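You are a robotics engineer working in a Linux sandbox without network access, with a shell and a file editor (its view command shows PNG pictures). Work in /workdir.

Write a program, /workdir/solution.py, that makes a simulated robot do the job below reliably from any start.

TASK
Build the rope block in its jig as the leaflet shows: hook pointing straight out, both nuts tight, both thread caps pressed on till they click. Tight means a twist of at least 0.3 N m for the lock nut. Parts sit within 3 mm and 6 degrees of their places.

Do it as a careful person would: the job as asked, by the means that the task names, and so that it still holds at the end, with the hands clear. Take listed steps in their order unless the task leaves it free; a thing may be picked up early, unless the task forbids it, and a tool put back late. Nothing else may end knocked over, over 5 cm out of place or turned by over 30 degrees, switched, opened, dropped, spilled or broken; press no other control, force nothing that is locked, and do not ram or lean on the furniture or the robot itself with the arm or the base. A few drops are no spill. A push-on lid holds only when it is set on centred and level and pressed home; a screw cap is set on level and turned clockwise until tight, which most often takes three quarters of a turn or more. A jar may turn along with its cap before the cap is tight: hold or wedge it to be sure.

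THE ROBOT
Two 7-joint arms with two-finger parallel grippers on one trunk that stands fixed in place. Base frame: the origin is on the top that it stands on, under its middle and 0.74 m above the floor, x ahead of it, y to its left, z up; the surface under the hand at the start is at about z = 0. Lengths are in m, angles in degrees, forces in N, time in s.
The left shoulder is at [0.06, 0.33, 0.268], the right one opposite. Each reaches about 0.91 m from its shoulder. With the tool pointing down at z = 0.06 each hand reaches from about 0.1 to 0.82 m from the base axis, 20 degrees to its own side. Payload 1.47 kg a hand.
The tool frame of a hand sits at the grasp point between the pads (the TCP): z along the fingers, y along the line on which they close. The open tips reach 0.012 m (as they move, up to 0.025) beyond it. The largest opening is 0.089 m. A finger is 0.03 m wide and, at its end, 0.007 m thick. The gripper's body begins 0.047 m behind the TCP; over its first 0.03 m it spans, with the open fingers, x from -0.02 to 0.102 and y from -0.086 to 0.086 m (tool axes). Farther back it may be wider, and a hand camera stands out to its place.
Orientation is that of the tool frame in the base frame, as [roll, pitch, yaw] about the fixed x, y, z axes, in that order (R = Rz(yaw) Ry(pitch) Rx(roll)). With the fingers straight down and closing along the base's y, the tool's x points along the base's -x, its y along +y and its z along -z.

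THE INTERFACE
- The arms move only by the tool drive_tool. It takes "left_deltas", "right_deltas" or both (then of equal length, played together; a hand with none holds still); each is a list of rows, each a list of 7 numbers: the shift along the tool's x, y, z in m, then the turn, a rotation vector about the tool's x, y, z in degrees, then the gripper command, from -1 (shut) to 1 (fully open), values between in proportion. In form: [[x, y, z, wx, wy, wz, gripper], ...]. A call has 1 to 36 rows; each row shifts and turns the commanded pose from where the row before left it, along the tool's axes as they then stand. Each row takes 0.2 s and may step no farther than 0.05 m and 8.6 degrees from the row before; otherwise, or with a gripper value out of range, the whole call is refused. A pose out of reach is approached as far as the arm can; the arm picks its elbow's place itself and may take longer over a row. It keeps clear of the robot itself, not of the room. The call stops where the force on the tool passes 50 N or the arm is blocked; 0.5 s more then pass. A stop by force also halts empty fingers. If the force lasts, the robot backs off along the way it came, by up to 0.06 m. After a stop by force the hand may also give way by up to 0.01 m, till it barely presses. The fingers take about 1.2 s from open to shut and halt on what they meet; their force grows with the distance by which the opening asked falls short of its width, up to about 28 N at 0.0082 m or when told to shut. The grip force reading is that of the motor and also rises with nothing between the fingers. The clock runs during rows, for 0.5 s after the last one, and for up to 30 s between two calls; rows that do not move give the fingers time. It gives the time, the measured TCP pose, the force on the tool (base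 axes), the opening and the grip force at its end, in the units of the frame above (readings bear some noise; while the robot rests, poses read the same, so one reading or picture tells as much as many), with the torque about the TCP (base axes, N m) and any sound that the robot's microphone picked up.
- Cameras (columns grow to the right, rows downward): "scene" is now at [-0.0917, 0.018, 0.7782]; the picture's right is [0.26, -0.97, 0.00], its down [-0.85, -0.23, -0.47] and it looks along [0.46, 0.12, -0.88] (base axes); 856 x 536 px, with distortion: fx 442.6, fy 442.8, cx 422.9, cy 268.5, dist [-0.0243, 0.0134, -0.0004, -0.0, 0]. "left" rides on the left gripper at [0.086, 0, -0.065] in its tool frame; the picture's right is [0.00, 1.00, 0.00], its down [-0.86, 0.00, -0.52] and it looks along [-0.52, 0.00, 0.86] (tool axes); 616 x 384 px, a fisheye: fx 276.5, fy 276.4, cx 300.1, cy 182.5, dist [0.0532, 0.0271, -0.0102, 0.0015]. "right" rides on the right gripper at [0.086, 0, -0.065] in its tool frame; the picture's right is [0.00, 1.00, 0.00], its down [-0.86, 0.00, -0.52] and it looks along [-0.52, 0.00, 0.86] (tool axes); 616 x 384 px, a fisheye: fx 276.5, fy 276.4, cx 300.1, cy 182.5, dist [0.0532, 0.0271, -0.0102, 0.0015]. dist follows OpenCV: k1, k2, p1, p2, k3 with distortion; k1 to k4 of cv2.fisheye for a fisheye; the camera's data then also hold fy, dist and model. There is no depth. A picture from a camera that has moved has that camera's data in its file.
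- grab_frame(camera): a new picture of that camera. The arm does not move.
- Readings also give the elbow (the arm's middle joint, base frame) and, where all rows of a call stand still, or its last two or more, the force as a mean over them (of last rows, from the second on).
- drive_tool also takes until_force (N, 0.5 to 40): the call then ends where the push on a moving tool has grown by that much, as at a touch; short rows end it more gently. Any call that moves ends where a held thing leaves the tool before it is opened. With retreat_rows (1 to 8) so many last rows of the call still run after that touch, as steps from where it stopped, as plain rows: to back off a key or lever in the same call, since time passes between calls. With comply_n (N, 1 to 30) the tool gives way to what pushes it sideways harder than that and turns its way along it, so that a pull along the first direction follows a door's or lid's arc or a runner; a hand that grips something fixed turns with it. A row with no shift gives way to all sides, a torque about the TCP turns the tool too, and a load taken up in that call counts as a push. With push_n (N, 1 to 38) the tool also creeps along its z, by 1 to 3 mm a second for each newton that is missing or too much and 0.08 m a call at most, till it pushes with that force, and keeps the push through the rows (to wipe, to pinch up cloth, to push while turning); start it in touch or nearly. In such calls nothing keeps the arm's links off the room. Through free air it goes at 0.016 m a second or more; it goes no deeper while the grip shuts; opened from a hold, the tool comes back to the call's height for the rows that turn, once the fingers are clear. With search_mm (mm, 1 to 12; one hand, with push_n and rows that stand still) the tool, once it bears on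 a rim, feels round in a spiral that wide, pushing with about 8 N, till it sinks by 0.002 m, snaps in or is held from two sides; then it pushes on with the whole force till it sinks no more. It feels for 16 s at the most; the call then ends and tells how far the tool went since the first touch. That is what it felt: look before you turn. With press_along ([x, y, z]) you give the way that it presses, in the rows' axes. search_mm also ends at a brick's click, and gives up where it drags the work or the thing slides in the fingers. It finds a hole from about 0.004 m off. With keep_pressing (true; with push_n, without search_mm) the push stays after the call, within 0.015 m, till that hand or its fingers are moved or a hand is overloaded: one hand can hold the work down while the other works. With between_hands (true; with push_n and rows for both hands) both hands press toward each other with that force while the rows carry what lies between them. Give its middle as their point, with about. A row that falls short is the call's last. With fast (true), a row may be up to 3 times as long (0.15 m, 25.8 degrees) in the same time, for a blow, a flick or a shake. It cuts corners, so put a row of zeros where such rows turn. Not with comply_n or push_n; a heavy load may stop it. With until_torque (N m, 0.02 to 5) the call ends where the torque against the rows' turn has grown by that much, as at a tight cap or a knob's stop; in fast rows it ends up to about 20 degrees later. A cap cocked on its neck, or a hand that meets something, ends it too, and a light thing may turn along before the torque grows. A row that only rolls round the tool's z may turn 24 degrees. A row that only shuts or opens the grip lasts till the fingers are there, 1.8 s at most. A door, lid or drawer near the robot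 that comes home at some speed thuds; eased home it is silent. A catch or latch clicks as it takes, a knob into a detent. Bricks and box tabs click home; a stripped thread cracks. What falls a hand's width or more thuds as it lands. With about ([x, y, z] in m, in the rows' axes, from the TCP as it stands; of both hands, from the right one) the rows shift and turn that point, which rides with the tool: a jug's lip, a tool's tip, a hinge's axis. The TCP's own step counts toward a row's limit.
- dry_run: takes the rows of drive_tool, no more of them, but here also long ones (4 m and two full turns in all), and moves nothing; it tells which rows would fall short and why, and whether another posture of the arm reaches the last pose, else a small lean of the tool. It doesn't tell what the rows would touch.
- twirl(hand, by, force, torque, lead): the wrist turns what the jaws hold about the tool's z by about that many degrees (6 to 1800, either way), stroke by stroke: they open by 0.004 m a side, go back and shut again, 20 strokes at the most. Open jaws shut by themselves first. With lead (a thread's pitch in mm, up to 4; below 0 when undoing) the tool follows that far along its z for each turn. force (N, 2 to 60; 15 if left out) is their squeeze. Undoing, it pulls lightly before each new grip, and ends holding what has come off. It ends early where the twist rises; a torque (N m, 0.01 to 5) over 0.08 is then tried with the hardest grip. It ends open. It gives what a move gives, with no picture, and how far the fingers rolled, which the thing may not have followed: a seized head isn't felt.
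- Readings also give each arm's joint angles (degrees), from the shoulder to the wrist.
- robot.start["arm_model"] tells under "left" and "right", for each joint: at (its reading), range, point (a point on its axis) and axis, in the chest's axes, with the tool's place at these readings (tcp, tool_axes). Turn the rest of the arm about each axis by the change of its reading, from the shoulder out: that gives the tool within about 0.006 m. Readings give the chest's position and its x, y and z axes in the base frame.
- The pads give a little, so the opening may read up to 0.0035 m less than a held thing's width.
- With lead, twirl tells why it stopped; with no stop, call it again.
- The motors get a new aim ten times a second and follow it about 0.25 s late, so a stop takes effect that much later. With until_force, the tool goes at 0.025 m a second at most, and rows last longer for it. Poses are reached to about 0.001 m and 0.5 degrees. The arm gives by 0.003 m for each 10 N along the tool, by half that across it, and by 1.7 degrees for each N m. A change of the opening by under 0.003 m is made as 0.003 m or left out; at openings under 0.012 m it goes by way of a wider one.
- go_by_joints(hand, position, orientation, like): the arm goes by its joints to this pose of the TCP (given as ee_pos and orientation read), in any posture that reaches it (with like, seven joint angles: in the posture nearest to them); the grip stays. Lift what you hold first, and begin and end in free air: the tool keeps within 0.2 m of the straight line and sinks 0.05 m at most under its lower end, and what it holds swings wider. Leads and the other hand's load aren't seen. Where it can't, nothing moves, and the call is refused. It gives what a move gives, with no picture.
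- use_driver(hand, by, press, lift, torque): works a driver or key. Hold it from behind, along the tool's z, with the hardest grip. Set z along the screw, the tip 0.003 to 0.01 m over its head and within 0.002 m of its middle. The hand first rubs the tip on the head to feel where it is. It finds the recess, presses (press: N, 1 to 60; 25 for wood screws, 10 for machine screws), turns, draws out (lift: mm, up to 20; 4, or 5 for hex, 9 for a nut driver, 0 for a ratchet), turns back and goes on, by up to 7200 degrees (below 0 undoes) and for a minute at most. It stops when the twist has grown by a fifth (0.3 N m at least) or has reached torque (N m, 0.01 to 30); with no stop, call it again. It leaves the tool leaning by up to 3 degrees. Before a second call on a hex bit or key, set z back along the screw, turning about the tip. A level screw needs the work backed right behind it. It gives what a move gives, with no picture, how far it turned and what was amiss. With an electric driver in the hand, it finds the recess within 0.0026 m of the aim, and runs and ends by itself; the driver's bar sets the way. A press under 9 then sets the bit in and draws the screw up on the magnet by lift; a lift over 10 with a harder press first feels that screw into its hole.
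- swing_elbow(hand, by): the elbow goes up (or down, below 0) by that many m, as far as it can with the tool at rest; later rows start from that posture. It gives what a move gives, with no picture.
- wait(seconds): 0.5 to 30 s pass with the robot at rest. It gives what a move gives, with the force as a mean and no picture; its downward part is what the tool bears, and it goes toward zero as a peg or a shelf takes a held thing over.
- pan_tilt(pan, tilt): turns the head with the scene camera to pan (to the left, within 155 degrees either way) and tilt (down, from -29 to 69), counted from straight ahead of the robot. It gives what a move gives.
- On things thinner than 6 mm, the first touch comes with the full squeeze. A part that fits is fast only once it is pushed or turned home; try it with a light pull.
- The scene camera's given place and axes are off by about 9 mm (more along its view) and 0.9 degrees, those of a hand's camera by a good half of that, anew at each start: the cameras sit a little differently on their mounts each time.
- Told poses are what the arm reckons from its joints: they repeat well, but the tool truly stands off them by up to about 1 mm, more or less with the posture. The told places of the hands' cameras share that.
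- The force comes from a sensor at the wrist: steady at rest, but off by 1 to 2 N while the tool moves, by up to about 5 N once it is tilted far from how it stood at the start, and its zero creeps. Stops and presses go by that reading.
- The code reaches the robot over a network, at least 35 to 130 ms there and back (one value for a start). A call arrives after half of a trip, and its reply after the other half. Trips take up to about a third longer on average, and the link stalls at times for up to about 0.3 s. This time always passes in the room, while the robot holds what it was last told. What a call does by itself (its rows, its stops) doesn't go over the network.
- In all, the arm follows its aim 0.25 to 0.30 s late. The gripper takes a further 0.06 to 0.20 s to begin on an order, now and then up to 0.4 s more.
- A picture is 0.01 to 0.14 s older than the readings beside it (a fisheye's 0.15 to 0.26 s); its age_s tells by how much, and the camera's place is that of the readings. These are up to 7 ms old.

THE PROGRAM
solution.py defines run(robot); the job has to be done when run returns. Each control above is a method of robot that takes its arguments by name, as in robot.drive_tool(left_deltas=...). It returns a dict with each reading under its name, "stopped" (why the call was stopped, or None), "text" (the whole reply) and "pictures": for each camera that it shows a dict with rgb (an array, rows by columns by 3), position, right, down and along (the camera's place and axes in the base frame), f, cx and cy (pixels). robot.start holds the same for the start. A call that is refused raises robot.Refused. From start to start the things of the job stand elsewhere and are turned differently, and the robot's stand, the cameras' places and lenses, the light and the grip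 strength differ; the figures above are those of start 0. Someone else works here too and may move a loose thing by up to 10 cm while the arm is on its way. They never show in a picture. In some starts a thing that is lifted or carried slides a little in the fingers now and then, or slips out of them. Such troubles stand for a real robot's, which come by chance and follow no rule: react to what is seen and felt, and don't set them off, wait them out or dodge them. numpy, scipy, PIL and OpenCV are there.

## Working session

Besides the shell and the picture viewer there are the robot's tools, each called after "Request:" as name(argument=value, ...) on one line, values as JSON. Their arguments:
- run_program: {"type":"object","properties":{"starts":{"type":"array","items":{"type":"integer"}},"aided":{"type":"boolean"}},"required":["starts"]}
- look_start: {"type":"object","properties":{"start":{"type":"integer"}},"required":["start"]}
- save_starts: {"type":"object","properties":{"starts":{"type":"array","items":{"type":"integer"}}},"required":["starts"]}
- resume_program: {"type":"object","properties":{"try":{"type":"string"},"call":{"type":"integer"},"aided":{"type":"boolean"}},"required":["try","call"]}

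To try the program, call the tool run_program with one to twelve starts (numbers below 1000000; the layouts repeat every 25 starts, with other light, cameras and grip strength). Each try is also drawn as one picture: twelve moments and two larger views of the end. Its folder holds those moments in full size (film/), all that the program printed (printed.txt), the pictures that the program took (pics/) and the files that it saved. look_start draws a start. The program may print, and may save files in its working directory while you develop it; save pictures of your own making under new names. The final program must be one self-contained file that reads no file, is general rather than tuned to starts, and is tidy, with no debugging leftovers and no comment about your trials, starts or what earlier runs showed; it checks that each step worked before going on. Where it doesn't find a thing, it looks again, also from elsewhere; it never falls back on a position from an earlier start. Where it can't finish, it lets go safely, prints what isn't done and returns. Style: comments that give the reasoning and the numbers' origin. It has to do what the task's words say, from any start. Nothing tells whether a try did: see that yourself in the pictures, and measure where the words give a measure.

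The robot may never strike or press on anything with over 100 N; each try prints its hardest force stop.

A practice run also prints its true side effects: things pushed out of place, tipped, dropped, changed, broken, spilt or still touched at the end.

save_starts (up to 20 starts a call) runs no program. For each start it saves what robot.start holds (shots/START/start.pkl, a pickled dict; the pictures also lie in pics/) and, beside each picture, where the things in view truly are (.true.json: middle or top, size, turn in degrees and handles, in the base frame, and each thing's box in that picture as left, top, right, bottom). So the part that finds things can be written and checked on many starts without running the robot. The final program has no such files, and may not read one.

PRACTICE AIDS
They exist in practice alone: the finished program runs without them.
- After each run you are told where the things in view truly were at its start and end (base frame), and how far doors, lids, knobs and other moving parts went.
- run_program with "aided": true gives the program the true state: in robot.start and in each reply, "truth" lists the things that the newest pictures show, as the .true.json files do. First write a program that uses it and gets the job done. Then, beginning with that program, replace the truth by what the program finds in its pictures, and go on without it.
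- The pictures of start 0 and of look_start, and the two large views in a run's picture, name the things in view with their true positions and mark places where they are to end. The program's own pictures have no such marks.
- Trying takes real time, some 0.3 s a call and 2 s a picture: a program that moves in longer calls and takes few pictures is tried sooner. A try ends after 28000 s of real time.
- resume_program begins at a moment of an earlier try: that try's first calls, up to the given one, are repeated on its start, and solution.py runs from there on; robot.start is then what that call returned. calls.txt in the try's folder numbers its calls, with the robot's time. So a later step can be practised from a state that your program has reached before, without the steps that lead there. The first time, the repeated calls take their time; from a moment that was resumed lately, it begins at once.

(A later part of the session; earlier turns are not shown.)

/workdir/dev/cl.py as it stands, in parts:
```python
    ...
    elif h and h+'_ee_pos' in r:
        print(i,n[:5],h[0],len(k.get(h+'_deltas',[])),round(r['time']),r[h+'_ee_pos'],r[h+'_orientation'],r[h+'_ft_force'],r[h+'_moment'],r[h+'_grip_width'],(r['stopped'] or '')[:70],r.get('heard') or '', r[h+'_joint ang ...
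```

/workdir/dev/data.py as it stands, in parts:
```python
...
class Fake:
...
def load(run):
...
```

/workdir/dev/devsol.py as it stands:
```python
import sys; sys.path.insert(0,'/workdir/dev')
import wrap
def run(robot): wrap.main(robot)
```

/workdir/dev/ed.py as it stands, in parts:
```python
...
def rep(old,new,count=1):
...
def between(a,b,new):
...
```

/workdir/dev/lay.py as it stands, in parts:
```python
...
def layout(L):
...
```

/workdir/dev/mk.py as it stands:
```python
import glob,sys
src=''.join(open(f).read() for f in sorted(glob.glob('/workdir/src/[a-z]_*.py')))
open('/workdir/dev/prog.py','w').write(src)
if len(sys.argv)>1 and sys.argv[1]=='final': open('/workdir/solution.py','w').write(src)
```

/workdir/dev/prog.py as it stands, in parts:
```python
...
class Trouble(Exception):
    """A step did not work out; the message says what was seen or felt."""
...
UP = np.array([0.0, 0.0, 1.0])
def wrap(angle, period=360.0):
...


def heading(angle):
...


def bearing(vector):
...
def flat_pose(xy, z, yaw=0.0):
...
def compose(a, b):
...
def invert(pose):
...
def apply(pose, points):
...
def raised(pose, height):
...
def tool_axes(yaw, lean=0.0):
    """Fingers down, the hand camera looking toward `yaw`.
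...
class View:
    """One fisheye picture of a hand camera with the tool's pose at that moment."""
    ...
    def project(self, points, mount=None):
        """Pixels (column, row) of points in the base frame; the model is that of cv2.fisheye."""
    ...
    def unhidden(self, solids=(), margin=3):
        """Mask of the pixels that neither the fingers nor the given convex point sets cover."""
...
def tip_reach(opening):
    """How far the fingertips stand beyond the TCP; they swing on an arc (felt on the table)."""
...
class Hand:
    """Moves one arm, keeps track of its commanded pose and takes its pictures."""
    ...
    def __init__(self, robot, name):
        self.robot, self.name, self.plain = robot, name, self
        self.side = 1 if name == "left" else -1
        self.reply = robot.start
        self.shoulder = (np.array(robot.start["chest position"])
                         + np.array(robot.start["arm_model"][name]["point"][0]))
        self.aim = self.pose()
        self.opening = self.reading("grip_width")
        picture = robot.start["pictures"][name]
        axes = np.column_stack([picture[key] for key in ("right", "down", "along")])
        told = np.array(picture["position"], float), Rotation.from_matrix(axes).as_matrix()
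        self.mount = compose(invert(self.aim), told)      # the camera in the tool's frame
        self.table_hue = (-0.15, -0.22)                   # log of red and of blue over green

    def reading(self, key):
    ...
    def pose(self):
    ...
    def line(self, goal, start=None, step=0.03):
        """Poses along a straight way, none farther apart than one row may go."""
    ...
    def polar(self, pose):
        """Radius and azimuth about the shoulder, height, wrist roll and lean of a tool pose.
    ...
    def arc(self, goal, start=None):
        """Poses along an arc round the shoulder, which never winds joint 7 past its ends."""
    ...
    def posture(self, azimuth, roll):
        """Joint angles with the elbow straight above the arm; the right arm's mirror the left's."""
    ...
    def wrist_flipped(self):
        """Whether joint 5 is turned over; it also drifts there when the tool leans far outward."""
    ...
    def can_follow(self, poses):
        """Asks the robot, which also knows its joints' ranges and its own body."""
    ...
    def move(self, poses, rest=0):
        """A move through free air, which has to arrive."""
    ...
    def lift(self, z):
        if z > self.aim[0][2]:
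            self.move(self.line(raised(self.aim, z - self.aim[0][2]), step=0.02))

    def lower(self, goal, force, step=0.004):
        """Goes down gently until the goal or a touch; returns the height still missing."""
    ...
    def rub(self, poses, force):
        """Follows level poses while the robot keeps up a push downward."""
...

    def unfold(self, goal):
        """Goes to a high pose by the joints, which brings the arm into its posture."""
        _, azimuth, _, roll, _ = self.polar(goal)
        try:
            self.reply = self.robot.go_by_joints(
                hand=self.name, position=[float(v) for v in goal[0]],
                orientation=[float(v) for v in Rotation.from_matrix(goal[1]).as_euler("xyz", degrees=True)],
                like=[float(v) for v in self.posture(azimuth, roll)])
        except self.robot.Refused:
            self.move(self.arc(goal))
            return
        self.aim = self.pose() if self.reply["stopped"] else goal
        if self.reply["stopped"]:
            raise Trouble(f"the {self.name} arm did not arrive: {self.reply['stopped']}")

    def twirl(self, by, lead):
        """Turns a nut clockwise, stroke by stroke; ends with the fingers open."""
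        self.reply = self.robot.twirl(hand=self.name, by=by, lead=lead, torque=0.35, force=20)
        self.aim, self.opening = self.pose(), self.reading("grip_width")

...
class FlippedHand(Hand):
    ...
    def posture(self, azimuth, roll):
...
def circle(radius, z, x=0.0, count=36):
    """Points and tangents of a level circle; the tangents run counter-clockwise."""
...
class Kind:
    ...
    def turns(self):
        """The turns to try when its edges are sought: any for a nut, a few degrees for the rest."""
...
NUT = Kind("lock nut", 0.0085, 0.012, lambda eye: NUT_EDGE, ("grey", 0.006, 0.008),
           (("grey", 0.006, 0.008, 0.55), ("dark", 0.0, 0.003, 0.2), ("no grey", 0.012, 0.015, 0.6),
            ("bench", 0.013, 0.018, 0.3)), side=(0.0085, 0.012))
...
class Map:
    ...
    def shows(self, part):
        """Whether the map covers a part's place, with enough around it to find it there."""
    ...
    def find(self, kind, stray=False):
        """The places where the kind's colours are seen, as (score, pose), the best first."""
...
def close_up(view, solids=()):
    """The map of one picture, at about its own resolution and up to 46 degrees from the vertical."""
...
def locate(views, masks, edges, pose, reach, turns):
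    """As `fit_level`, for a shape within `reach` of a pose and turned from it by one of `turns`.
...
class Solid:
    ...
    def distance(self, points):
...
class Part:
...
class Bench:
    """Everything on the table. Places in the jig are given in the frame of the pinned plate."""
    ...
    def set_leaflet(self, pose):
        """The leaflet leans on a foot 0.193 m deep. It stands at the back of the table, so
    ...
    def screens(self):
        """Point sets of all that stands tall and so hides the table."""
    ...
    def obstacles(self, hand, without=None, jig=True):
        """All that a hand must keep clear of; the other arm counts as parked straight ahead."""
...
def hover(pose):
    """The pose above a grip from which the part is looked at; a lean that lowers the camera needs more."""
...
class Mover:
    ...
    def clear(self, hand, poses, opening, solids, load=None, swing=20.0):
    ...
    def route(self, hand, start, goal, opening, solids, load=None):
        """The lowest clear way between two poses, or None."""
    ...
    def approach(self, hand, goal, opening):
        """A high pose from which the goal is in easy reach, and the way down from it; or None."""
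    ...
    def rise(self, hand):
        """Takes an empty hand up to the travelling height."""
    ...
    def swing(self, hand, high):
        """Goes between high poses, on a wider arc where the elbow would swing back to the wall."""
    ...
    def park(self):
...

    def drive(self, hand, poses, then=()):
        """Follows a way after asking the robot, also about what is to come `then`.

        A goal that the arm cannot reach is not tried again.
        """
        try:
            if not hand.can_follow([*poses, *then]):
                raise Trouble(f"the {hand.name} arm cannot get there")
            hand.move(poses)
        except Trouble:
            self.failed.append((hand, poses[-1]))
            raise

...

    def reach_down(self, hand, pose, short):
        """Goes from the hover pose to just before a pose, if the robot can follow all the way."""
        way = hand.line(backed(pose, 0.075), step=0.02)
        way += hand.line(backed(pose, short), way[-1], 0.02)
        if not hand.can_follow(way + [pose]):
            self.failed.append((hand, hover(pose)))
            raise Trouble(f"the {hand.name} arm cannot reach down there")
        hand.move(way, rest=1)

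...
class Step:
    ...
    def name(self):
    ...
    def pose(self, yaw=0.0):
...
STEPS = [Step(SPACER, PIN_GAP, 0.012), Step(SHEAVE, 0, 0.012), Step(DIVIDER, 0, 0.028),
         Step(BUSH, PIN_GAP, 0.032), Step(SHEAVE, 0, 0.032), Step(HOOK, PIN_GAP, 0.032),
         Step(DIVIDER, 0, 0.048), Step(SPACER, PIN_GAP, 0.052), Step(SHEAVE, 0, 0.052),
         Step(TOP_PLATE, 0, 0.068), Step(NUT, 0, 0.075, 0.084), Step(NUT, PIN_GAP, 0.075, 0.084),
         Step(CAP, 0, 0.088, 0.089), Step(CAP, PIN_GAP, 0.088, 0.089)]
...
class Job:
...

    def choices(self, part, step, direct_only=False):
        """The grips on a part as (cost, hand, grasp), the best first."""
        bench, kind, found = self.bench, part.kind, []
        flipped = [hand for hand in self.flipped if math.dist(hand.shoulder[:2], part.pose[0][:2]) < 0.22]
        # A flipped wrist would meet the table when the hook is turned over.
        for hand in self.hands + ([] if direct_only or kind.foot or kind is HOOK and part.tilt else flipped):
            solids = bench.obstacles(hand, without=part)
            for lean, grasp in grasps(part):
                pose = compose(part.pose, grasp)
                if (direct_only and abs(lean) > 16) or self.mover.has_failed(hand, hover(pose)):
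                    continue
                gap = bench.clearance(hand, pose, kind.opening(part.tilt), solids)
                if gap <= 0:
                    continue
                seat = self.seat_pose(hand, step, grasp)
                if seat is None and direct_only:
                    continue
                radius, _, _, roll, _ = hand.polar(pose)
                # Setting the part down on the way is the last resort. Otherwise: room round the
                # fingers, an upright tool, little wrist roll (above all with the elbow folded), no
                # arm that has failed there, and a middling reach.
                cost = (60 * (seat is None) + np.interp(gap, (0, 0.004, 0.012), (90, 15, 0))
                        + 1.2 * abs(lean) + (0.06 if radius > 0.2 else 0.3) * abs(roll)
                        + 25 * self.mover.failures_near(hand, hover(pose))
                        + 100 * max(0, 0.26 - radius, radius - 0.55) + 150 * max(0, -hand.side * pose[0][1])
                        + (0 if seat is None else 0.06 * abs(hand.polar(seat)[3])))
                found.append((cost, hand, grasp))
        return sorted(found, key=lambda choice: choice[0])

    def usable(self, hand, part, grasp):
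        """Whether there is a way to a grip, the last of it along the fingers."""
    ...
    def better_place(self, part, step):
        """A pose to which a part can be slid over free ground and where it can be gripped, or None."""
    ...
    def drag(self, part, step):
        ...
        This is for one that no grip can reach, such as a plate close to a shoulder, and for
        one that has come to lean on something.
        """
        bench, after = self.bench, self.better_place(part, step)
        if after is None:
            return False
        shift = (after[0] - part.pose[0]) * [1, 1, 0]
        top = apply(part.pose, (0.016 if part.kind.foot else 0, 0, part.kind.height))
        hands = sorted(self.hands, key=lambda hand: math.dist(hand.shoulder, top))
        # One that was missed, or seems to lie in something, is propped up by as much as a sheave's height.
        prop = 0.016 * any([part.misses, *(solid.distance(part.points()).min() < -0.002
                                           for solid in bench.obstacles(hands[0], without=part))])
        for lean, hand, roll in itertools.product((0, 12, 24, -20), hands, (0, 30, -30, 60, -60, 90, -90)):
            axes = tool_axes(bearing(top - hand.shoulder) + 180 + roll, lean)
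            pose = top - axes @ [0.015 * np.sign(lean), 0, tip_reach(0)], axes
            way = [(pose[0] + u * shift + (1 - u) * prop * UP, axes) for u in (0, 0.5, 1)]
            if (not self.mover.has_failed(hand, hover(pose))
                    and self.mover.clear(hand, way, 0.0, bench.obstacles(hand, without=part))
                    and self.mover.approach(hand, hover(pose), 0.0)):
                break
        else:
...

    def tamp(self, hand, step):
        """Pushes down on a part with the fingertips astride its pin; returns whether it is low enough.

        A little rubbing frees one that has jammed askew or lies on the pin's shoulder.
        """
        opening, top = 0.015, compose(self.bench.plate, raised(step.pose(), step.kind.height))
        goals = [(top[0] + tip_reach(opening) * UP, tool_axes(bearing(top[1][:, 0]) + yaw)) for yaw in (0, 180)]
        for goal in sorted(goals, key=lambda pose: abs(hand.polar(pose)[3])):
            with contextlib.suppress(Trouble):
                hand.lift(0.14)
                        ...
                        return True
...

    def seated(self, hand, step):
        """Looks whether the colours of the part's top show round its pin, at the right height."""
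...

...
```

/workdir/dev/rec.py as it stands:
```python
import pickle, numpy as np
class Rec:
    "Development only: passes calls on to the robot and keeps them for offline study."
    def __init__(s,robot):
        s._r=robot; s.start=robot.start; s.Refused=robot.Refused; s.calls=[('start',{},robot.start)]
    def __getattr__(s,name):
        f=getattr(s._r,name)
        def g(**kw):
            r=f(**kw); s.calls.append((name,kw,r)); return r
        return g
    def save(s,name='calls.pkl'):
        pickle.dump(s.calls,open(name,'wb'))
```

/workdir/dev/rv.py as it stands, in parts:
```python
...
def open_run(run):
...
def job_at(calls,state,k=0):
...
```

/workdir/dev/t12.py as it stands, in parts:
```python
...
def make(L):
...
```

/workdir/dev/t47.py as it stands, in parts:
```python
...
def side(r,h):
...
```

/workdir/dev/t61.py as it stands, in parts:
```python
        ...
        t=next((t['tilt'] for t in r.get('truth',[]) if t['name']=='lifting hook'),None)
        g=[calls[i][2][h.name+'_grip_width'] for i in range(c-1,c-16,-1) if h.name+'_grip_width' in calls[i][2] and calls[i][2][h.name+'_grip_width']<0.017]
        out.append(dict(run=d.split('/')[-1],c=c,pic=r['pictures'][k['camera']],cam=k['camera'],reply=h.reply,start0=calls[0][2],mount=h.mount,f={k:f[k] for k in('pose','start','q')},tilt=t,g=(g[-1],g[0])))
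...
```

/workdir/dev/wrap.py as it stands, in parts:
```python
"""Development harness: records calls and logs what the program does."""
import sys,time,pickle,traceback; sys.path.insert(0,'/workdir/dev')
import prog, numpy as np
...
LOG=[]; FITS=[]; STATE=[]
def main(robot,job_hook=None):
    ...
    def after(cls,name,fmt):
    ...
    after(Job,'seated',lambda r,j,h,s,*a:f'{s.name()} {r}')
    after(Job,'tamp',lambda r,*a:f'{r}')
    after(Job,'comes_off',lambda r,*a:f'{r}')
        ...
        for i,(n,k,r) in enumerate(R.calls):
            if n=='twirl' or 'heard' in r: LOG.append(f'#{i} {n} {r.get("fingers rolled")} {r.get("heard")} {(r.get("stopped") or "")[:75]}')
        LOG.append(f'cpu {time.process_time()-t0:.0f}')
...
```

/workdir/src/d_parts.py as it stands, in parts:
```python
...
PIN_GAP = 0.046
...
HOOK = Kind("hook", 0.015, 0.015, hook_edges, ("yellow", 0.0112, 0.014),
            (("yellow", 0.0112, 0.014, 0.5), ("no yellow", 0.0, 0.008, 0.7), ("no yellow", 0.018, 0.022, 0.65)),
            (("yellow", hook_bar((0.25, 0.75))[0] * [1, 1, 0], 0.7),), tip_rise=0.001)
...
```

```bash
cd /workdir; cat > dev/t70.py <<'E'
import sys,json; sys.path.insert(0,'/workdir/dev')
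from prog import *
from data import Fake
import pickle,glob
from PIL import Image
st=pickle.load(open('/workdir/shots/16/start.pkl','rb'))
rb=Fake(st); H={n:Hand(rb,n) for n in('left','right')}; b=Bench(list(H.values()))
b.jig=b.plate=flat_pose((0.431,0),0); b.walls=[]
out=[]
for nm in '619_right 626_right 634_left 637_left 643_left 653_right 662_left'.split():
    p=json.load(open(f'/workdir/runs/049_start1116/pics/{nm}.json')); p['rgb']=np.array(Image.open(f'/workdir/runs/049_start1116/pics/{nm}.png').convert('RGB'))
    h=H[nm.split('_')[1]]
    cam=np.array(p['position']),Rotation.from_matrix(np.column_stack([p[k] for k in('right','down','along')])).as_matrix()
    tool=compose(cam,invert(h.mount)); h.reply=dict(st); h.reply[h.name+'_ee_pos']=tool[0]; h.reply[h.name+'_orientation']=Rotation.from_matrix(tool[1]).as_euler('xyz',degrees=True); h.reply[h.name+'_grip_width']=0.03
    v=View(h,p); ch=close_up(v,b.screens()); nut=Part(NUT,flat_pose((0.08,0.221),0,-141))
    f=[(round(s,2),q[0][:2].round(3)) for s,q in ch.find(NUT)][:2]; g=[(round(s,2),q[0][:2].round(3)) for s,q in ch.find(NUT,True)][:2]
    ms=[v.unhidden(b.screens())]; pose,share=locate([v],ms,NUT.edges,nut.pose,0.015,NUT.turns())
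    print(nm,tool[0].round(3),np.round(h.polar(tool),2),'shows',ch.shows(nut),f,g,'edges',pose[0].round(3),round(share,2))
    im=p['rgb'].copy(); im[ms[0]==0]//=2; px=v.project(np.array([[.08,.221,.012]]))[0]; cv2.circle(im,tuple(px.astype(int)),25,(255,0,255)); out.append(im)
out.append(out[0]*0)
Image.fromarray(np.vstack([np.hstack(out[i:i+2]) for i in range(0,8,2)])).save('/tmp/o.png')
E
python3 dev/t70.py; sed -n '/^def close_up/,/^def /p' src/*.py; grep -n "NUT = " -A8 src/d_parts.py; grep -n "def stray_colours" -A14 src/d_parts.py
```

```text
619_right [0.164 0.25  0.161] [   0.59   79.86    0.16 -139.55   27.96] shows False [(0.96, array([0.082, 0.22 ]))] [(0.9, array([0.087, 0.216]))] edges [0.079 0.222 0.   ] 1.0
626_right [0.153 0.126 0.24 ] [ 4.7000e-01  7.8450e+01  2.4000e-01 -1.3057e+02  1.0000e-01] shows True [(0.97, array([0.083, 0.22 ]))] [(0.86, array([0.081, 0.216])), (0.69, array([0.08, 0.23]))] edges [0.08  0.222 0.   ] 1.0
634_left [0.447 0.027 0.472] [  0.49 -38.08   0.47 -17.49 -54.83] shows False [(0.69, array([ 0.899, -0.014])), (0.6, array([ 0.913, -0.013]))] [(0.78, array([ 0.913, -0.016])), (0.74, array([0.856, 0.028]))] edges [0.092 0.23  0.   ] 0.0
637_left [0.447 0.027 0.472] [  0.49 -38.08   0.47 -17.49 -54.83] shows False [(0.7, array([ 0.899, -0.014])), (0.6, array([ 0.913, -0.013]))] [(0.79, array([ 0.913, -0.016])), (0.74, array([0.856, 0.028]))] edges [0.092 0.23  0.   ] 0.0
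643_left [0.08  0.216 0.161] [  0.12 -80.14   0.16  -9.94  28.06] shows True [(0.98, array([0.075, 0.219]))] [(0.89, array([0.075, 0.214])), (0.72, array([0.075, 0.228]))] edges [0.075 0.223 0.   ] 1.0
653_right [0.153 0.125 0.24 ] [   0.46   78.47    0.24 -130.2    -0.19] shows True [(0.96, array([0.081, 0.219]))] [(0.88, array([0.087, 0.217])), (0.69, array([0.075, 0.224]))] edges [0.08  0.222 0.   ] 1.0
662_left [0.079 0.216 0.161] [  0.12 -80.36   0.16  -9.56  27.92] shows True [(0.98, array([0.075, 0.219]))] [(0.89, array([0.076, 0.214])), (0.74, array([0.074, 0.227]))] edges [0.075 0.223 0.   ] 0.95
def close_up(view, solids=()):
    """The map of one picture, at about its own resolution and up to 46 degrees from the vertical."""
    eye = view.camera()[0]
    chart = Map(eye[:2] - 1.05 * eye[2], eye[:2] + 1.05 * eye[2], min(eye[2] / 220, 0.0015), eye=eye)
    return chart.add(view, solids, 46)


def fit_level(views, masks, edges, pose, spread, windows):
208:NUT = Kind("lock nut", 0.0085, 0.012, lambda eye: NUT_EDGE, ("grey", 0.006, 0.008),
209-           (("grey", 0.006, 0.008, 0.55), ("dark", 0.0, 0.003, 0.2), ("no grey", 0.012, 0.015, 0.6),
210-            ("bench", 0.013, 0.018, 0.3)), side=(0.0085, 0.012))
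211-HOOK = Kind("hook", 0.015, 0.015, hook_edges, ("yellow", 0.0112, 0.014),
212-            (("yellow", 0.0112, 0.014, 0.5), ("no yellow", 0.0, 0.008, 0.7), ("no yellow", 0.018, 0.022, 0.65)),
213-            (("yellow", hook_bar((0.25, 0.75))[0] * [1, 1, 0], 0.7),), tip_rise=0.001)
214-DIVIDER = plate_kind("divider plate", 0.004, RAIL_TOP, "grey", 0.6, ("bench", 0.034, 0.046, 0.4))
215-TOP_PLATE = plate_kind("top plate", 0.006, RAIL_TOP, "red", 0.6, ("bench", 0.034, 0.046, 0.4))
216-# The pins hide some of the pinned plate, and the edge of its pocket adds 1.3 mm.
147:    def stray_colours(self):
148-        """The colours of one that has fallen: it may lie close to other things, a small one any way up."""
149-        if self.side:
150-            colour, radius = self.top[0], self.radius
151-            return ((colour, 0, 0.8 * radius, 0.45), ("no " + colour, radius + 0.006, radius + 0.01, 0.75),
152-                    ("bench", radius + 0.008, radius + 0.014, 0.45))
153-        return tuple((*test[:3], 0.2 if test[0] == "bench" else test[3]) for test in self.colours)
154-
155-    def width(self, tilt=0):
156-        """Between the fingers; they take the hook by its shank, or by its eye to turn it over."""
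157-        return 0.0135 if self is HOOK and not tilt else 2 * self.radius
158-
159-    def opening(self, tilt=0):
160-        """The hook's eye and tip leave little room beside its shank."""
161-        return self.width(tilt) + (0.008 if self is HOOK and not tilt else 0.014)
```

```bash
cd /workdir; cat dev/t12.py | head -50; cat dev/lay.py | head -30; ls -d runs/*start*16 runs/*start41 runs/*start816 runs/*start?66 runs/*start?91 2>/dev/null
```

```text
# offline check of the planner on all layouts, from the truth
from t7 import *
from lay import layout
import time,sys
start=pickle.load(open('/workdir/shots/0/start.pkl','rb'))
def make(L):
    T=layout(L); j=Job(Fake(start)); b=j.bench
    t=([t for t in T if 'pinned' in t['name']] or [dict(centre={12:(.3,-.046),18:(.25,.004)}.get(L),yaw=-90)])[0]; b.jig=b.plate=flat_pose(np.array(t['centre'][:2])-.016*heading(t['yaw']),0,t['yaw'])
    lf=[t for t in T if 'leaf' in t['name']]
    if lf: t=lf[0]; b.set_leaflet(flat_pose(np.array(t['centre'][:2])-.0965*heading(t['yaw']+90),0,t['yaw']))
    b.loose=[Part(*true_pose(t)) for t in T if t['name'][:6] in K]; b.set_rack()
    c=apply(b.jig,[.42,.03,0])[:2]; b.set_spanner(np.array([c+u*b.jig[1][:2,1] for u in(-.04,0,.04)]))
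    j.chart=Map(*TABLE,.01); j.chart.weight[:]=1; j.chart.total[:]=1
    return j
if __name__=='__main__':
  for L in map(int,sys.argv[1:]) if sys.argv[1:] else range(25):
    j=make(L); b=j.bench; o=[]; t0=time.time()
    if b.walls: o.append(f'wall {min(b.walls[0].distance(p.pose[0][None])[0] for p in b.loose):.2f} ')
    for s in STEPS:
        try:
            c=j.choose(s)
            if not c:
                if not b.lying(s.kind): raise Trouble('no '+s.kind.name)
                p=b.lying(s.kind)[0]; sh=j.better_place(p,s); o.append(f'<DRAG {s.kind.name} {sh and (sh[0]-p.pose[0]).round(2)}>')
                if sh is None: raise Trouble('stuck')
                p.pose=sh; c=j.choose(s)
            h,p,g=c; pose=compose(p.pose,g); P=h.polar(pose); gap=b.clearance(h,pose,s.kind.opening(),b.obstacles(h,p)); b.loose.remove(p)
            d=j.seat_pose(h,s,g) is not None
            if not d: h.aim=raised(pose,.045); j.held=Part(s.kind,invert(g)); next(j.spare_places(h,s))
            o.append((h.name[0].upper() if h.flip else h.name[0])+(f'[{s.kind.name[:6]} r{P[0]:.2f} roll{P[3]:.0f} lean{P[4]:.0f} gap{gap*1e3:.0f}{"" if d else " RELAY"}]' if abs(P[4])>1 or not d or (gap<.004 and not s.kind.foot) else ''))
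        except Trouble as e: o.append(f'<{e}>')
        b.built.append(Part(s.kind,flat_pose((s.x,0),s.seat)))
    print(L,round(time.time()-t0),''.join(o))
import json,glob,numpy as np
def layout(L):
    out=[]
    for d in sorted(glob.glob('/workdir/shots/*'),key=lambda d:int(d.split('/')[-1])):
        if int(d.split('/')[-1])%25!=L: continue
        for c in ('scene','left','right'):
            T=json.load(open(f'{d}/pics/000_{c}.true.json')); T=T if isinstance(T,list) else T.get('things',T)
            for t in T:
                if not any(o['name']==t['name'] and np.hypot(*np.subtract(o['centre'][:2],t['centre'][:2]))<.012 for o in out): out.append(t)
    return out
if __name__=='__main__':
    import cv2
    S=300; W=np.full((5*300,5*380,3),255,np.uint8)
    col={'rope s':(120,120,120),'black ':(0,0,0),'brass ':(0,120,160),'lock n':(255,0,0),'thread':(0,120,255),'liftin':(0,220,220)}
    for L in range(25):
        ox,oy=L%5*380+190,L//5*300+285
        px=lambda p:(int(ox-p[1]*S),int(oy-p[0]*S))
        T=layout(L); cv2.putText(W,f'{L} ({len(T)})',(ox-185,oy-265),0,.6,(0,0,0))
        for y,r in ((.33,.05),(-.33,.05),(0,.04)): cv2.circle(W,px((.06 if y else 0,y)),int(r*S),(200,200,200),2)
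        for t in T:
            n=t['name'][:6];c=np.array(t['centre'][:2]);a=np.radians(t['yaw']);u=np.array([np.cos(a),np.sin(a)]);v=np.array([-u[1],u[0]])
            def box(u0,u1,v0,v1,k): cv2.polylines(W,[np.array([px(c+i*u+j*v) for i,j in((u0,v0),(u1,v0),(u1,v1),(u0,v1))])],True,k,1)
            if n=='liftin': box(-.049,.049,-.027,.027,col[n])
            elif n in col: cv2.circle(W,px(c),int(S*(.028 if n=='rope s' else .011)),col[n],-1)
            elif n=='pinned': box(-.067,.111,-.05,.05,(0,0,255))
            elif n in('divide','top ch'): box(-.045,.045,-.029,.029,(0,0,200))
            elif n=='block ': box(-.21,.21,-.0965,.0965,(0,150,0))
            elif n=='blue b': box(-.045,.045,-.02,.02,(255,0,0))
        cv2.rectangle(W,(ox-190,oy-285),(ox+190,oy+15),(0,0,0))
    cv2.imwrite('/tmp/m_a.png',W)
runs/023_start216
runs/030_start416
runs/031_start416
runs/034_start516
runs/038_start516
runs/039_start516
runs/041_start816
runs/041_start816
runs/049_start1116
runs/051_start1116
```

```bash
cd /workdir; cat > dev/t71.py <<'E'
from rv import *
import time
d,calls,fits,state=open_run('041_start816')
j=job_at(calls,state,11); b=j.bench
print('wall from shoulders',[b.walls[0].distance(h.shoulder[None]) for h in j.hands])
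s=STEPS[11]
for xy in ((0.161,0.253),(0.08,0.222),(0.077,0.223),(0.075,0.226)):
    b.loose=[p for p in b.loose if p.kind is not NUT]; p=Part(NUT,flat_pose(xy,0,-141)); b.loose.append(p)
    t=time.time(); ch=j.choices(p,s)
    print(xy,len(ch),[(round(c),h.name[0],h.flip,np.round(h.polar(compose(p.pose,g))[3:]).tolist(),bool(j.usable(h,p,g))) for c,h,g in ch[:9]],round(time.time()-t,1))
    t=time.time(); bp=j.better_place(p,s); print('  better',bp and bp[0].round(3),round(time.time()-t,1))
    if bp:
        shift=(bp[0]-p.pose[0]); top=apply(p.pose,(0,0,.012)); ok=[]
        for lean,hand,roll in itertools.product((0,12,24,36,-20),j.hands,(0,30,-30,60,-60,90,-90)):
            axes=tool_axes(bearing(top-hand.shoulder)+180+roll,lean); pose=top-axes@[0.015*np.sign(lean),0,tip_reach(0)],axes
            way=[(pose[0]+u*shift,axes) for u in(0,.5,1)]
            if j.mover.clear(hand,way,0.0,b.obstacles(hand,without=p)) and j.mover.approach(hand,hover(pose),0.0): ok.append((hand.name[0],lean,roll))
        print('  drag',ok)
E
cd dev; python3 t71.py
```

```text
Traceback (most recent call last):
  File "/workdir/dev/t71.py", line 3, in <module>
    d,calls,fits,state=open_run('041_start816')
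                       ~~~~~~~~^^^^^^^^^^^^^^^^
  File "/workdir/dev/rv.py", line 6, in open_run
    calls=pickle.load(open(d+'/calls.pkl','rb')); fits,state=pickle.load(open(d+'/fits.pkl','rb'))
                      ~~~~^^^^^^^^^^^^^^^^^^^^^
FileNotFoundError: [Errno 2] No such file or directory: '/workdir/runs/041_start816/calls.pkl'
```

```bash
cd /workdir/dev; ls ../runs/*/calls.pkl | cut -d/ -f3 | tail -40 | tr '\n' ' '; sed -i "s/^d,calls,fits,state=open_run.*/from t12 import make/; s/^j=job_at(calls,state,11); b=j.bench/j=make(16); b=j.bench; b.loose=[p for p in b.loose if p.kind is CAP]; b.built=[Part(s.kind,flat_pose((s.x,0),s.seat)) for s in STEPS[:11]]/" t71.py; python3 t71.py; python3 - <<'E'
from t12 import *
for L in range(25):
    j=make(L); print(L,[round(float(j.bench.walls[0].distance(h.shoulder[None])[0]),2) for h in j.hands] if j.bench.walls else None,end='; ')
E
```

```text
030_start416 030_start417 030_start418 034_start500 034_start501 034_start502 034_start505 034_start506 034_start507 034_start508 034_start516 034_start517 034_start518 036_start601 036_start605 037_start601 037_start614 038_start500 038_start507 038_start516 038_start702 038_start703 038_start709 038_start710 038_start715 038_start719 038_start724 040_start719 042_start900 042_start901 042_start902 042_start903 042_start904 042_start905 043_start903 044_start903 045_start903 046_start903 047_start903 048_start903 wall from shoulders [array([0.15681635]), array([0.81681635])]
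(0.161, 0.253) 9 [(84, 'r', 0, [-131.0, 10.0], False), (95, 'r', 0, [-131.0, 0.0], False), (96, 'l', -1, [-14.0, 10.0], True), (101, 'l', -1, [-14.0, 20.0], True), (110, 'l', -1, [-13.0, 28.0], True), (120, 'l', -1, [-14.0, 0.0], True), (134, 'r', 0, [-131.0, 20.0], False), (143, 'r', 0, [-131.0, 28.0], False), (151, 'r', 0, [50.0, -40.0], True)] 0.4
  better [0.161 0.183 0.   ] 4.0
  drag []
(0.08, 0.222) 0 [] 0.2
  better [0.08  0.152 0.   ] 3.4
  drag []
(0.077, 0.223) 0 [] 0.2
  better [0.077 0.153 0.   ] 3.4
  drag []
(0.075, 0.226) 0 [] 0.2
  better [0.075 0.156 0.   ] 3.1
  drag []
0 [0.65, 0.65]; 1 [0.7, 0.7]; 2 [0.84, 0.18]; 3 [0.75, 0.75]; 4 [0.73, 0.73]; 5 None; 6 [0.74, 0.74]; 7 [0.63, 0.63]; 8 [0.69, 0.69]; 9 [0.16, 0.82]; 10 [0.7, 0.7]; 11 [0.7, 0.7]; 12 [0.75, 0.75]; 13 None; 14 [0.73, 0.73]; 15 [0.64, 0.64]; 16 [0.16, 0.82]; 17 [0.67, 0.67]; 18 [0.7, 0.7]; 19 [0.7, 0.7]; 20 None; 21 None; 22 [0.75, 0.75]; 23 [0.71, 0.71]; 24 [0.68, 0.68]; 
```

```bash
cd /workdir/dev; cat > e33.py <<'E'
from ed import *
rep('''        if z > self.aim[0][2]:
            self.move(self.line(raised(self.aim, z - self.aim[0][2]), step=0.02))
''','''        """Straight up. The robot may take a part that open fingers have brushed for one that they lost."""
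        if z > self.aim[0][2]:
            goal = raised(self.aim, z - self.aim[0][2])
            try:
                self.move(self.line(goal, step=0.02))
            except Trouble as trouble:
                if "left the tool" not in str(trouble):
                    raise
                self.lift(z)
''')
between('''    def unfold(self, goal):''','''    def twirl(self, by, lead):''','''    def go_by_joints(self, goal, like):
        """Returns why the robot stopped early, or None."""
        self.reply = self.robot.go_by_joints(
            hand=self.name, position=[float(v) for v in goal[0]], like=[float(v) for v in like],
            orientation=[float(v) for v in Rotation.from_matrix(goal[1]).as_euler("xyz", degrees=True)])
        self.aim = self.pose() if self.reply["stopped"] else goal
        return self.reply["stopped"]

    def unfold(self, goal):
        """Goes to a high pose in the arm's proper posture; a blocked arm goes back the way it came."""
        (_, azimuth, _, roll, _), before = self.polar(goal), (self.aim, self.reading("joint angles"))
        try:
            stopped = self.go_by_joints(goal, self.posture(azimuth, roll))
        except self.robot.Refused:
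            self.move(self.arc(goal))
            return
        if stopped:
            with contextlib.suppress(self.robot.Refused):
                self.go_by_joints(*before)
            raise Trouble(f"the {self.name} arm did not arrive: {stopped}")

''')
between('''    def drive(self, hand, poses, then=()):''','''    def reach_down(''','''    @contextlib.contextmanager
    def aiming_at(self, hand, goal):
        """A goal that the arm fails to reach is not tried again."""
        try:
            yield
        except Trouble:
            self.failed.append((hand, goal))
            raise

    def drive(self, hand, poses, then=()):
        """Follows a way after asking the robot, also about what is to come `then`."""
        with self.aiming_at(hand, poses[-1]):
            if not hand.can_follow([*poses, *then]):
                raise Trouble(f"the {hand.name} arm cannot get there")
            hand.move(poses)

    def travel(self, hand, goal, opening):
        """Takes an empty hand to a pose: directly if it is near, else by way of a high pose."""
        way = None
        if hand is not self.active:
            self.park()
        elif (math.dist(hand.aim[0], goal[0]) < 0.13 and abs(hand.polar(hand.aim)[3] - hand.polar(goal)[3]) < 65
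              and hand.wrist_flipped() == bool(hand.flip)):
            way = self.route(hand, hand.aim, goal, max(opening, hand.opening), self.bench.obstacles(hand))
        self.active = hand
        if not way:
            with self.aiming_at(hand, goal):
                found = self.approach(hand, goal, opening)
                if not found:
                    raise Trouble(f"the {hand.name} arm has no clear way")
                self.rise(hand)
                self.swing(hand, found[0])
            way = found[1]
        hand.opening = opening
        self.drive(hand, way)

''')
rep('''    def choices(self, part, step, direct_only=False):
        """The grips on a part as (cost, hand, grasp), the best first."""
        bench, kind, found = self.bench, part.kind, []
        flipped = [hand for hand in self.flipped if math.dist(hand.shoulder[:2], part.pose[0][:2]) < 0.22]
        # A flipped wrist would meet the table when the hook is turned over.
        for hand in self.hands + ([] if direct_only or kind.foot or kind is HOOK and part.tilt else flipped):
''','''    def flipped_for(self, part):
        """The flipped postures that help with a part at an arm's foot.

        The one with the elbow outward needs room on that side. A flipped wrist would meet
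        the table when the hook is turned over.
        """
        return [hand for hand in self.flipped
                if math.dist(hand.shoulder[:2], part.pose[0][:2]) < 0.22
                and not (part.kind.foot or part.kind is HOOK and part.tilt)
                and (hand.flip < 0 or all(wall.distance(hand.shoulder[None]) > 0.35 for wall in self.bench.walls))]

    def choices(self, part, step, direct_only=False):
        """The grips on a part as (cost, hand, grasp), the best first."""
        bench, kind, found = self.bench, part.kind, []
        for hand in self.hands + ([] if direct_only else self.flipped_for(part)):
''')
rep('''        hands = sorted(self.hands, key=lambda hand: math.dist(hand.shoulder, top))
''','''        hands = sorted(self.hands, key=lambda hand: math.dist(hand.shoulder, top)) + self.flipped_for(part)
''')
rep("itertools.product((0, 12, 24, -20), hands, (0, 30, -30, 60, -60, 90, -90))","itertools.product((0, 12, 24, -20, 33, -40), hands, (0, 30, -30, 60, -60, 90, -90))")
between('''    def tamp(self, hand, step):''','''    def seated(''','''    def push_down(self, hand, step, x):
        """Pushes on a part with the fingertips astride the pin at `x`; returns whether it is low enough there.

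        A little rubbing frees one that has jammed askew or lies on the pin's shoulder.
        """
        opening, top = 0.015, compose(self.bench.plate, flat_pose((x, 0), step.pose()[0][2] + step.kind.height))
        goals = [(top[0] + tip_reach(opening) * UP, tool_axes(bearing(top[1][:, 0]) + yaw)) for yaw in (0, 180)]
        for goal in sorted(goals, key=lambda pose: abs(hand.polar(pose)[3])):
            with contextlib.suppress(Trouble):
                hand.lift(0.14)
                self.mover.travel(hand, raised(goal, 0.14 - goal[0][2]), opening)
                for force in (5, 10, 20, 30):
                    if hand.lower(goal, force) < 0.0025:
                        return True
                    circuit = (0.0008 * heading(angle) for angle in range(0, 540, 60))
                    hand.rub([(goal[0] + [*shift, 0], goal[1]) for shift in (*circuit, (0, 0))], force)
                break
        return False

    def tamp(self, hand, step):
        """Pushes a part down to its seat. A plate jams with either end high, so its ends take turns."""
        if not step.kind.foot:
            return self.push_down(hand, step, step.x)
        ends = (self.push_down(hand, step, x) for x in (PIN_GAP, 0) * 2)
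        return any(map(all, itertools.pairwise(ends)))

''')
E
python3 e33.py; cd ..; python3 dev/mk.py final; cd dev; python3 --version; sed -i 's/(0,12,24,36,-20),j.hands,/(0,12,24,33,-20,-40),j.hands+j.flipped_for(p),/; s/ok.append((hand.name\[0\],lean,roll))/ok.append((hand.name[0],hand.flip,lean,roll))/' t71.py; python3 t71.py; grep -n "^PIN_\|^JIG_TOP\|^RAIL" ../src/d_parts.py
```

```text
Python 3.13.15
wall from shoulders [array([0.15681635]), array([0.81681635])]
(0.161, 0.253) 9 [(84, 'r', 0, [-131.0, 10.0], False), (95, 'r', 0, [-131.0, 0.0], False), (96, 'l', -1, [-14.0, 10.0], True), (101, 'l', -1, [-14.0, 20.0], True), (110, 'l', -1, [-13.0, 28.0], True), (120, 'l', -1, [-14.0, 0.0], True), (134, 'r', 0, [-131.0, 20.0], False), (143, 'r', 0, [-131.0, 28.0], False), (151, 'r', 0, [50.0, -40.0], True)] 0.4
  better [0.161 0.183 0.   ] 3.2
  drag [('l', -1, 24, -30), ('l', -1, 33, -30), ('r', 0, -40, 60)]
(0.08, 0.222) 0 [] 0.1
  better [0.08  0.152 0.   ] 2.7
  drag [('l', -1, 33, 0)]
(0.077, 0.223) 0 [] 0.1
  better [0.077 0.153 0.   ] 2.6
  drag [('l', -1, 33, 0)]
(0.075, 0.226) 0 [] 0.1
  better [0.075 0.156 0.   ] 2.5
  drag []
9:PIN_GAP = 0.046
10:PIN_SHOULDER, PIN_TOP = 0.074, 0.096     # the pins are 12 mm thick up to the first, then 10 mm
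13:JIG_TOP, RAIL_TOP = 0.012, 0.014         # the pinned plate lies flush with the jig's board
```

```bash
cd /workdir; cat runs/050_start1119/solution.py | head -40; cat runs/050_start1119/printed.txt | head -40; sed -n '345,380p' runs/049_start1119/calls.txt | awk '{printf "%s:%s ",$1,$4}'; python3 - <<'E'
import sys; sys.path.insert(0,'dev')
from lay import layout
print([t for t in layout(19) if 'pinned' in t['name'] or 'leaf' in t['name']])
E
```

```text
import sys; sys.path.insert(0,'/workdir/dev')
import pickle
def run(robot):
    s=robot.start
    print({k:v for k,v in s.items() if k.startswith('right') or k in('stopped','time')})
    for cam in('right','scene'):
        r=robot.grab_frame(camera=cam)
        print([t for t in r['truth'] if 'divider' in t['name'] or 'pinned' in t['name']])
{'stopped': None, 'time': 551.3, 'right_ee_pos': [0.2503, 0.023, 0.1397], 'right_orientation': [-180.0, 0.1, 90.5], 'right_ft_force': [-0.4, -0.2, -0.3], 'right_moment': [0.03, -0.07, 0.01], 'right_grip_width': 0.072, 'right_gripper_force': 0.0, 'right_joint angles': [49.5, -5.9, 12.1, 139.0, 1.6, 46.9, -30.0], 'right_elbow': [0.0648, -0.3069, 0.5648], "right joints allow a turn about the tool's z of": [210.0, -140.0]}
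[{'name': 'divider plate', 'centre': [0.25, 0.006, 0.066], 'size': [0.09, 0.058, 0.004], 'yaw': -90.0, 'tilt': 11, 'foot_top_z': [0.056, 0.077]}, {'name': 'divider plate', 'centre': [0.251, 0.006, 0.03], 'size': [0.09, 0.058, 0.004], 'yaw': -90.0, 'tilt': 0, 'foot_top_z': [0.028, 0.032]}, {'name': 'pinned cheek plate', 'centre': [0.25, 0.005, 0.051], 'size': [0.09, 0.058, 0.09], 'yaw': -90.0, 'tilt': 0, 'foot_top_z': [0.006, 0.096]}]
[{'name': 'divider plate', 'centre': [0.25, 0.006, 0.066], 'size': [0.09, 0.058, 0.004], 'yaw': -90.0, 'tilt': 11, 'foot_top_z': [0.056, 0.077]}, {'name': 'divider plate', 'centre': [0.251, 0.006, 0.03], 'size': [0.09, 0.058, 0.004], 'yaw': -90.0, 'tilt': 0, 'foot_top_z': [0.028, 0.032]}, {'name': 'pinned cheek plate', 'centre': [0.25, 0.005, 0.051], 'size': [0.09, 0.058, 0.09], 'yaw': -90.0, 'tilt': 0, 'foot_top_z': [0.006, 0.096]}]
345:dry_run 346:drive_tool 347:drive_tool 348:drive_tool 349:drive_tool 350:dry_run 351:drive_tool 352:wait 353:grab_frame 354:dry_run 355:drive_tool 356:wait 357:grab_frame 358:drive_tool 359:drive_tool 360:drive_tool 361:drive_tool 362:drive_tool 363:drive_tool 364:drive_tool 365:drive_tool 366:drive_tool 367:drive_tool 368:drive_tool 369:drive_tool 370:drive_tool 371:drive_tool 372:drive_tool 373:drive_tool 374:drive_tool 375:drive_tool 376:drive_tool 377:drive_tool 378:dry_run 379:drive_tool 380:drive_tool [{'name': 'block leaflet', 'centre': [0.621, 0.07, 0.133], 'size': [0.42, 0.193, 0.265], 'yaw': -89.0, 'tilt': 0, 'foot_top_z': [0.0, 0.265], 'box': [276, 18, 504, 176]}, {'name': 'pinned cheek plate', 'centre': [0.25, 0.004, 0.051], 'size': [0.09, 0.058, 0.09], 'yaw': -90.0, 'tilt': 0, 'foot_top_z': [0.006, 0.096], 'box': [401, 267, 449, 304]}]
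```

```bash
cd /workdir; cat > solution.py <<'E'
import sys; sys.path.insert(0,'/workdir/dev')
import pickle
from prog import *
def run(robot):
    s0=pickle.load(open('/workdir/shots/19/start.pkl','rb')); now=robot.start
    class R:
        def __getattr__(s,k): return getattr(robot,k)
    r=R(); r.start=s0; j=Job(r); b=j.bench
    for h in j.hands: h.reply=now; h.aim=h.pose(); h.opening=h.reading('grip_width')
    b.jig=b.plate=flat_pose((0.2503,0.0215),0,-90); b.set_leaflet(flat_pose((0.621-0.0965,0.07),0,-89))
    b.built=[Part(s.kind,flat_pose((s.x,0),s.seat)) for s in STEPS[:6]]
    h=j.mover.active=j.hands[1]; lw=Hand.lower
    def lower(h,g,f,*a):
        m=lw(h,g,f,*a); print('lower',g[0].round(3),f,round(m*1e3,1),h.reading('ft_force')); return m
    Hand.lower=lower
    print(j.tamp(h,STEPS[6])); h.lift(.15); robot.grab_frame(camera='right')
E
```

```text
(no output)
```

Request:
resume_program(try="049_start1119", call=377)

```text
start 1119: the program ran to its end; ended at 567 s after 10 calls; force stops 0; side effects: none; picture: runs/052_start1119/film.png
truly, at the start (base frame, m): rope sheave middle [0.28, 0.417, 0.008], turned 75.0 degrees; rope sheave middle [0.134, 0.112, 0.008], turned -157.0 degrees; rope sheave middle [0.319, 0.295, 0.008], turned 153.0 degrees; divider plate middle [0.2, -0.273, 0.016], turned -90.0 degrees; black spacer middle [0.338, 0.078, 0.008], turned 48.0 degrees; divider plate middle [0.29, -0.273, 0.016], turned -90.0 degrees; black spacer middle [0.152, 0.256, 0.008], turned 96.0 degrees; top cheek plate middle [0.38, -0.273, 0.017], turned -90.0 degrees; brass hook bush middle [0.485, 0.099, 0.008], turned 142.0 degrees; lifting hook middle [0.453, 0.192, 0.008], turned -51.0 degrees; lock nut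 middle [0.236, -0.163, 0.006], turned -50.0 degrees; thread cap middle [0.445, 0.008, 0.008], turned -2.0 degrees; lock nut middle [0.321, -0.131, 0.006], turned -65.0 degrees; thread cap middle [0.328, 0.01, 0.008], turned 43.0 degrees; block leaflet middle [0.621, 0.07, 0.133], turned -89.0 degrees; pinned cheek plate middle [0.25, 0.004, 0.051], turned -90.0 degrees
truly, at the end (base frame, m): rope sheave middle [0.28, 0.417, 0.008], turned 75.0 degrees; rope sheave middle [0.25, 0.021, 0.02], turned -171.0 degrees; rope sheave middle [0.25, 0.022, 0.04], turned 78.0 degrees; divider plate middle [0.25, 0.005, 0.05], turned -90.0 degrees; divider plate middle [0.251, 0.006, 0.03], turned -90.0 degrees; black spacer middle [0.152, 0.256, 0.008], turned 96.0 degrees; top cheek plate middle [0.38, -0.273, 0.017], turned -90.0 degrees; lifting hook middle [0.25, -0.059, 0.04], turned -94.0 degrees; lock nut middle [0.236, -0.163, 0.006], turned -50.0 degrees; thread cap middle [0.445, 0.008, 0.008], turned -2.0 degrees; lock nut middle [0.321, -0.131, 0.006], turned -65.0 degrees; thread cap middle [0.328, 0.01, 0.008], turned 43.0 degrees; pinned cheek plate middle [0.25, 0.005, 0.051], turned -90.0 degrees; block leaflet middle [0.621, 0.07, 0.133], turned -89.0 degrees; blue box spanner middle [0.28, -0.4, 0.054], turned 0.0 degrees
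lower [ 0.25  -0.024  0.077] 5 0.5 [-0.6, -0.1, -0.4]
lower [0.25  0.022 0.077] 5 1.1 [-0.6, 0.0, -0.2]
True
```

```bash
cd /workdir; python3 dev/mk.py final; python3 - <<'E'
s=open('/workdir/dev/wrap.py').read()
s=s.replace("""            if n=='twirl' or""","""            if isinstance(r,dict) and (any('leant' in key for key in r) or 'blocked' in (r.get('stopped') or '')): LOG.append(f'#{i} !! {n} {[key for key in r if "leant" in key]} {r.get("stopped")}')
            if n=='twirl' or""")
s=s.replace("    after(Job,'tamp',","    after(Job,'push_down',lambda r,j,h,s,x:f'{x} {r}')\n    after(Job,'tamp',")
open('/workdir/dev/wrap.py','w').write(s)
E
cp dev/devsol.py solution.py; ls dev/faults.txt; for r in 034 038 042 049; do echo $r $(stat -c %y runs/${r}_*/solution.py | sort | sed -n '1p;$p' | cut -c12-19) $(stat -c %y runs/${r}_*/calls.txt | sort | cut -c12-16); done; df -h /workdir | tail -1
```

```text
034 14:55:06 14:56:02 00:00 00:00 00:00 00:00 00:00 00:00 00:00 00:00 00:00 00:00
038 16:52:50 16:53:58 00:00 00:00 00:00 00:00 00:00 00:00 00:00 00:00 00:00 00:00
042 20:19:06 20:19:34 00:00 00:00 00:00 00:00 00:00 00:00
049 02:33:09 02:33:21 00:00 00:00 00:00 00:00 00:00
/dev/vda        252G   13G   70G  15% /
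ls: cannot access 'dev/faults.txt': No such file or directory
```

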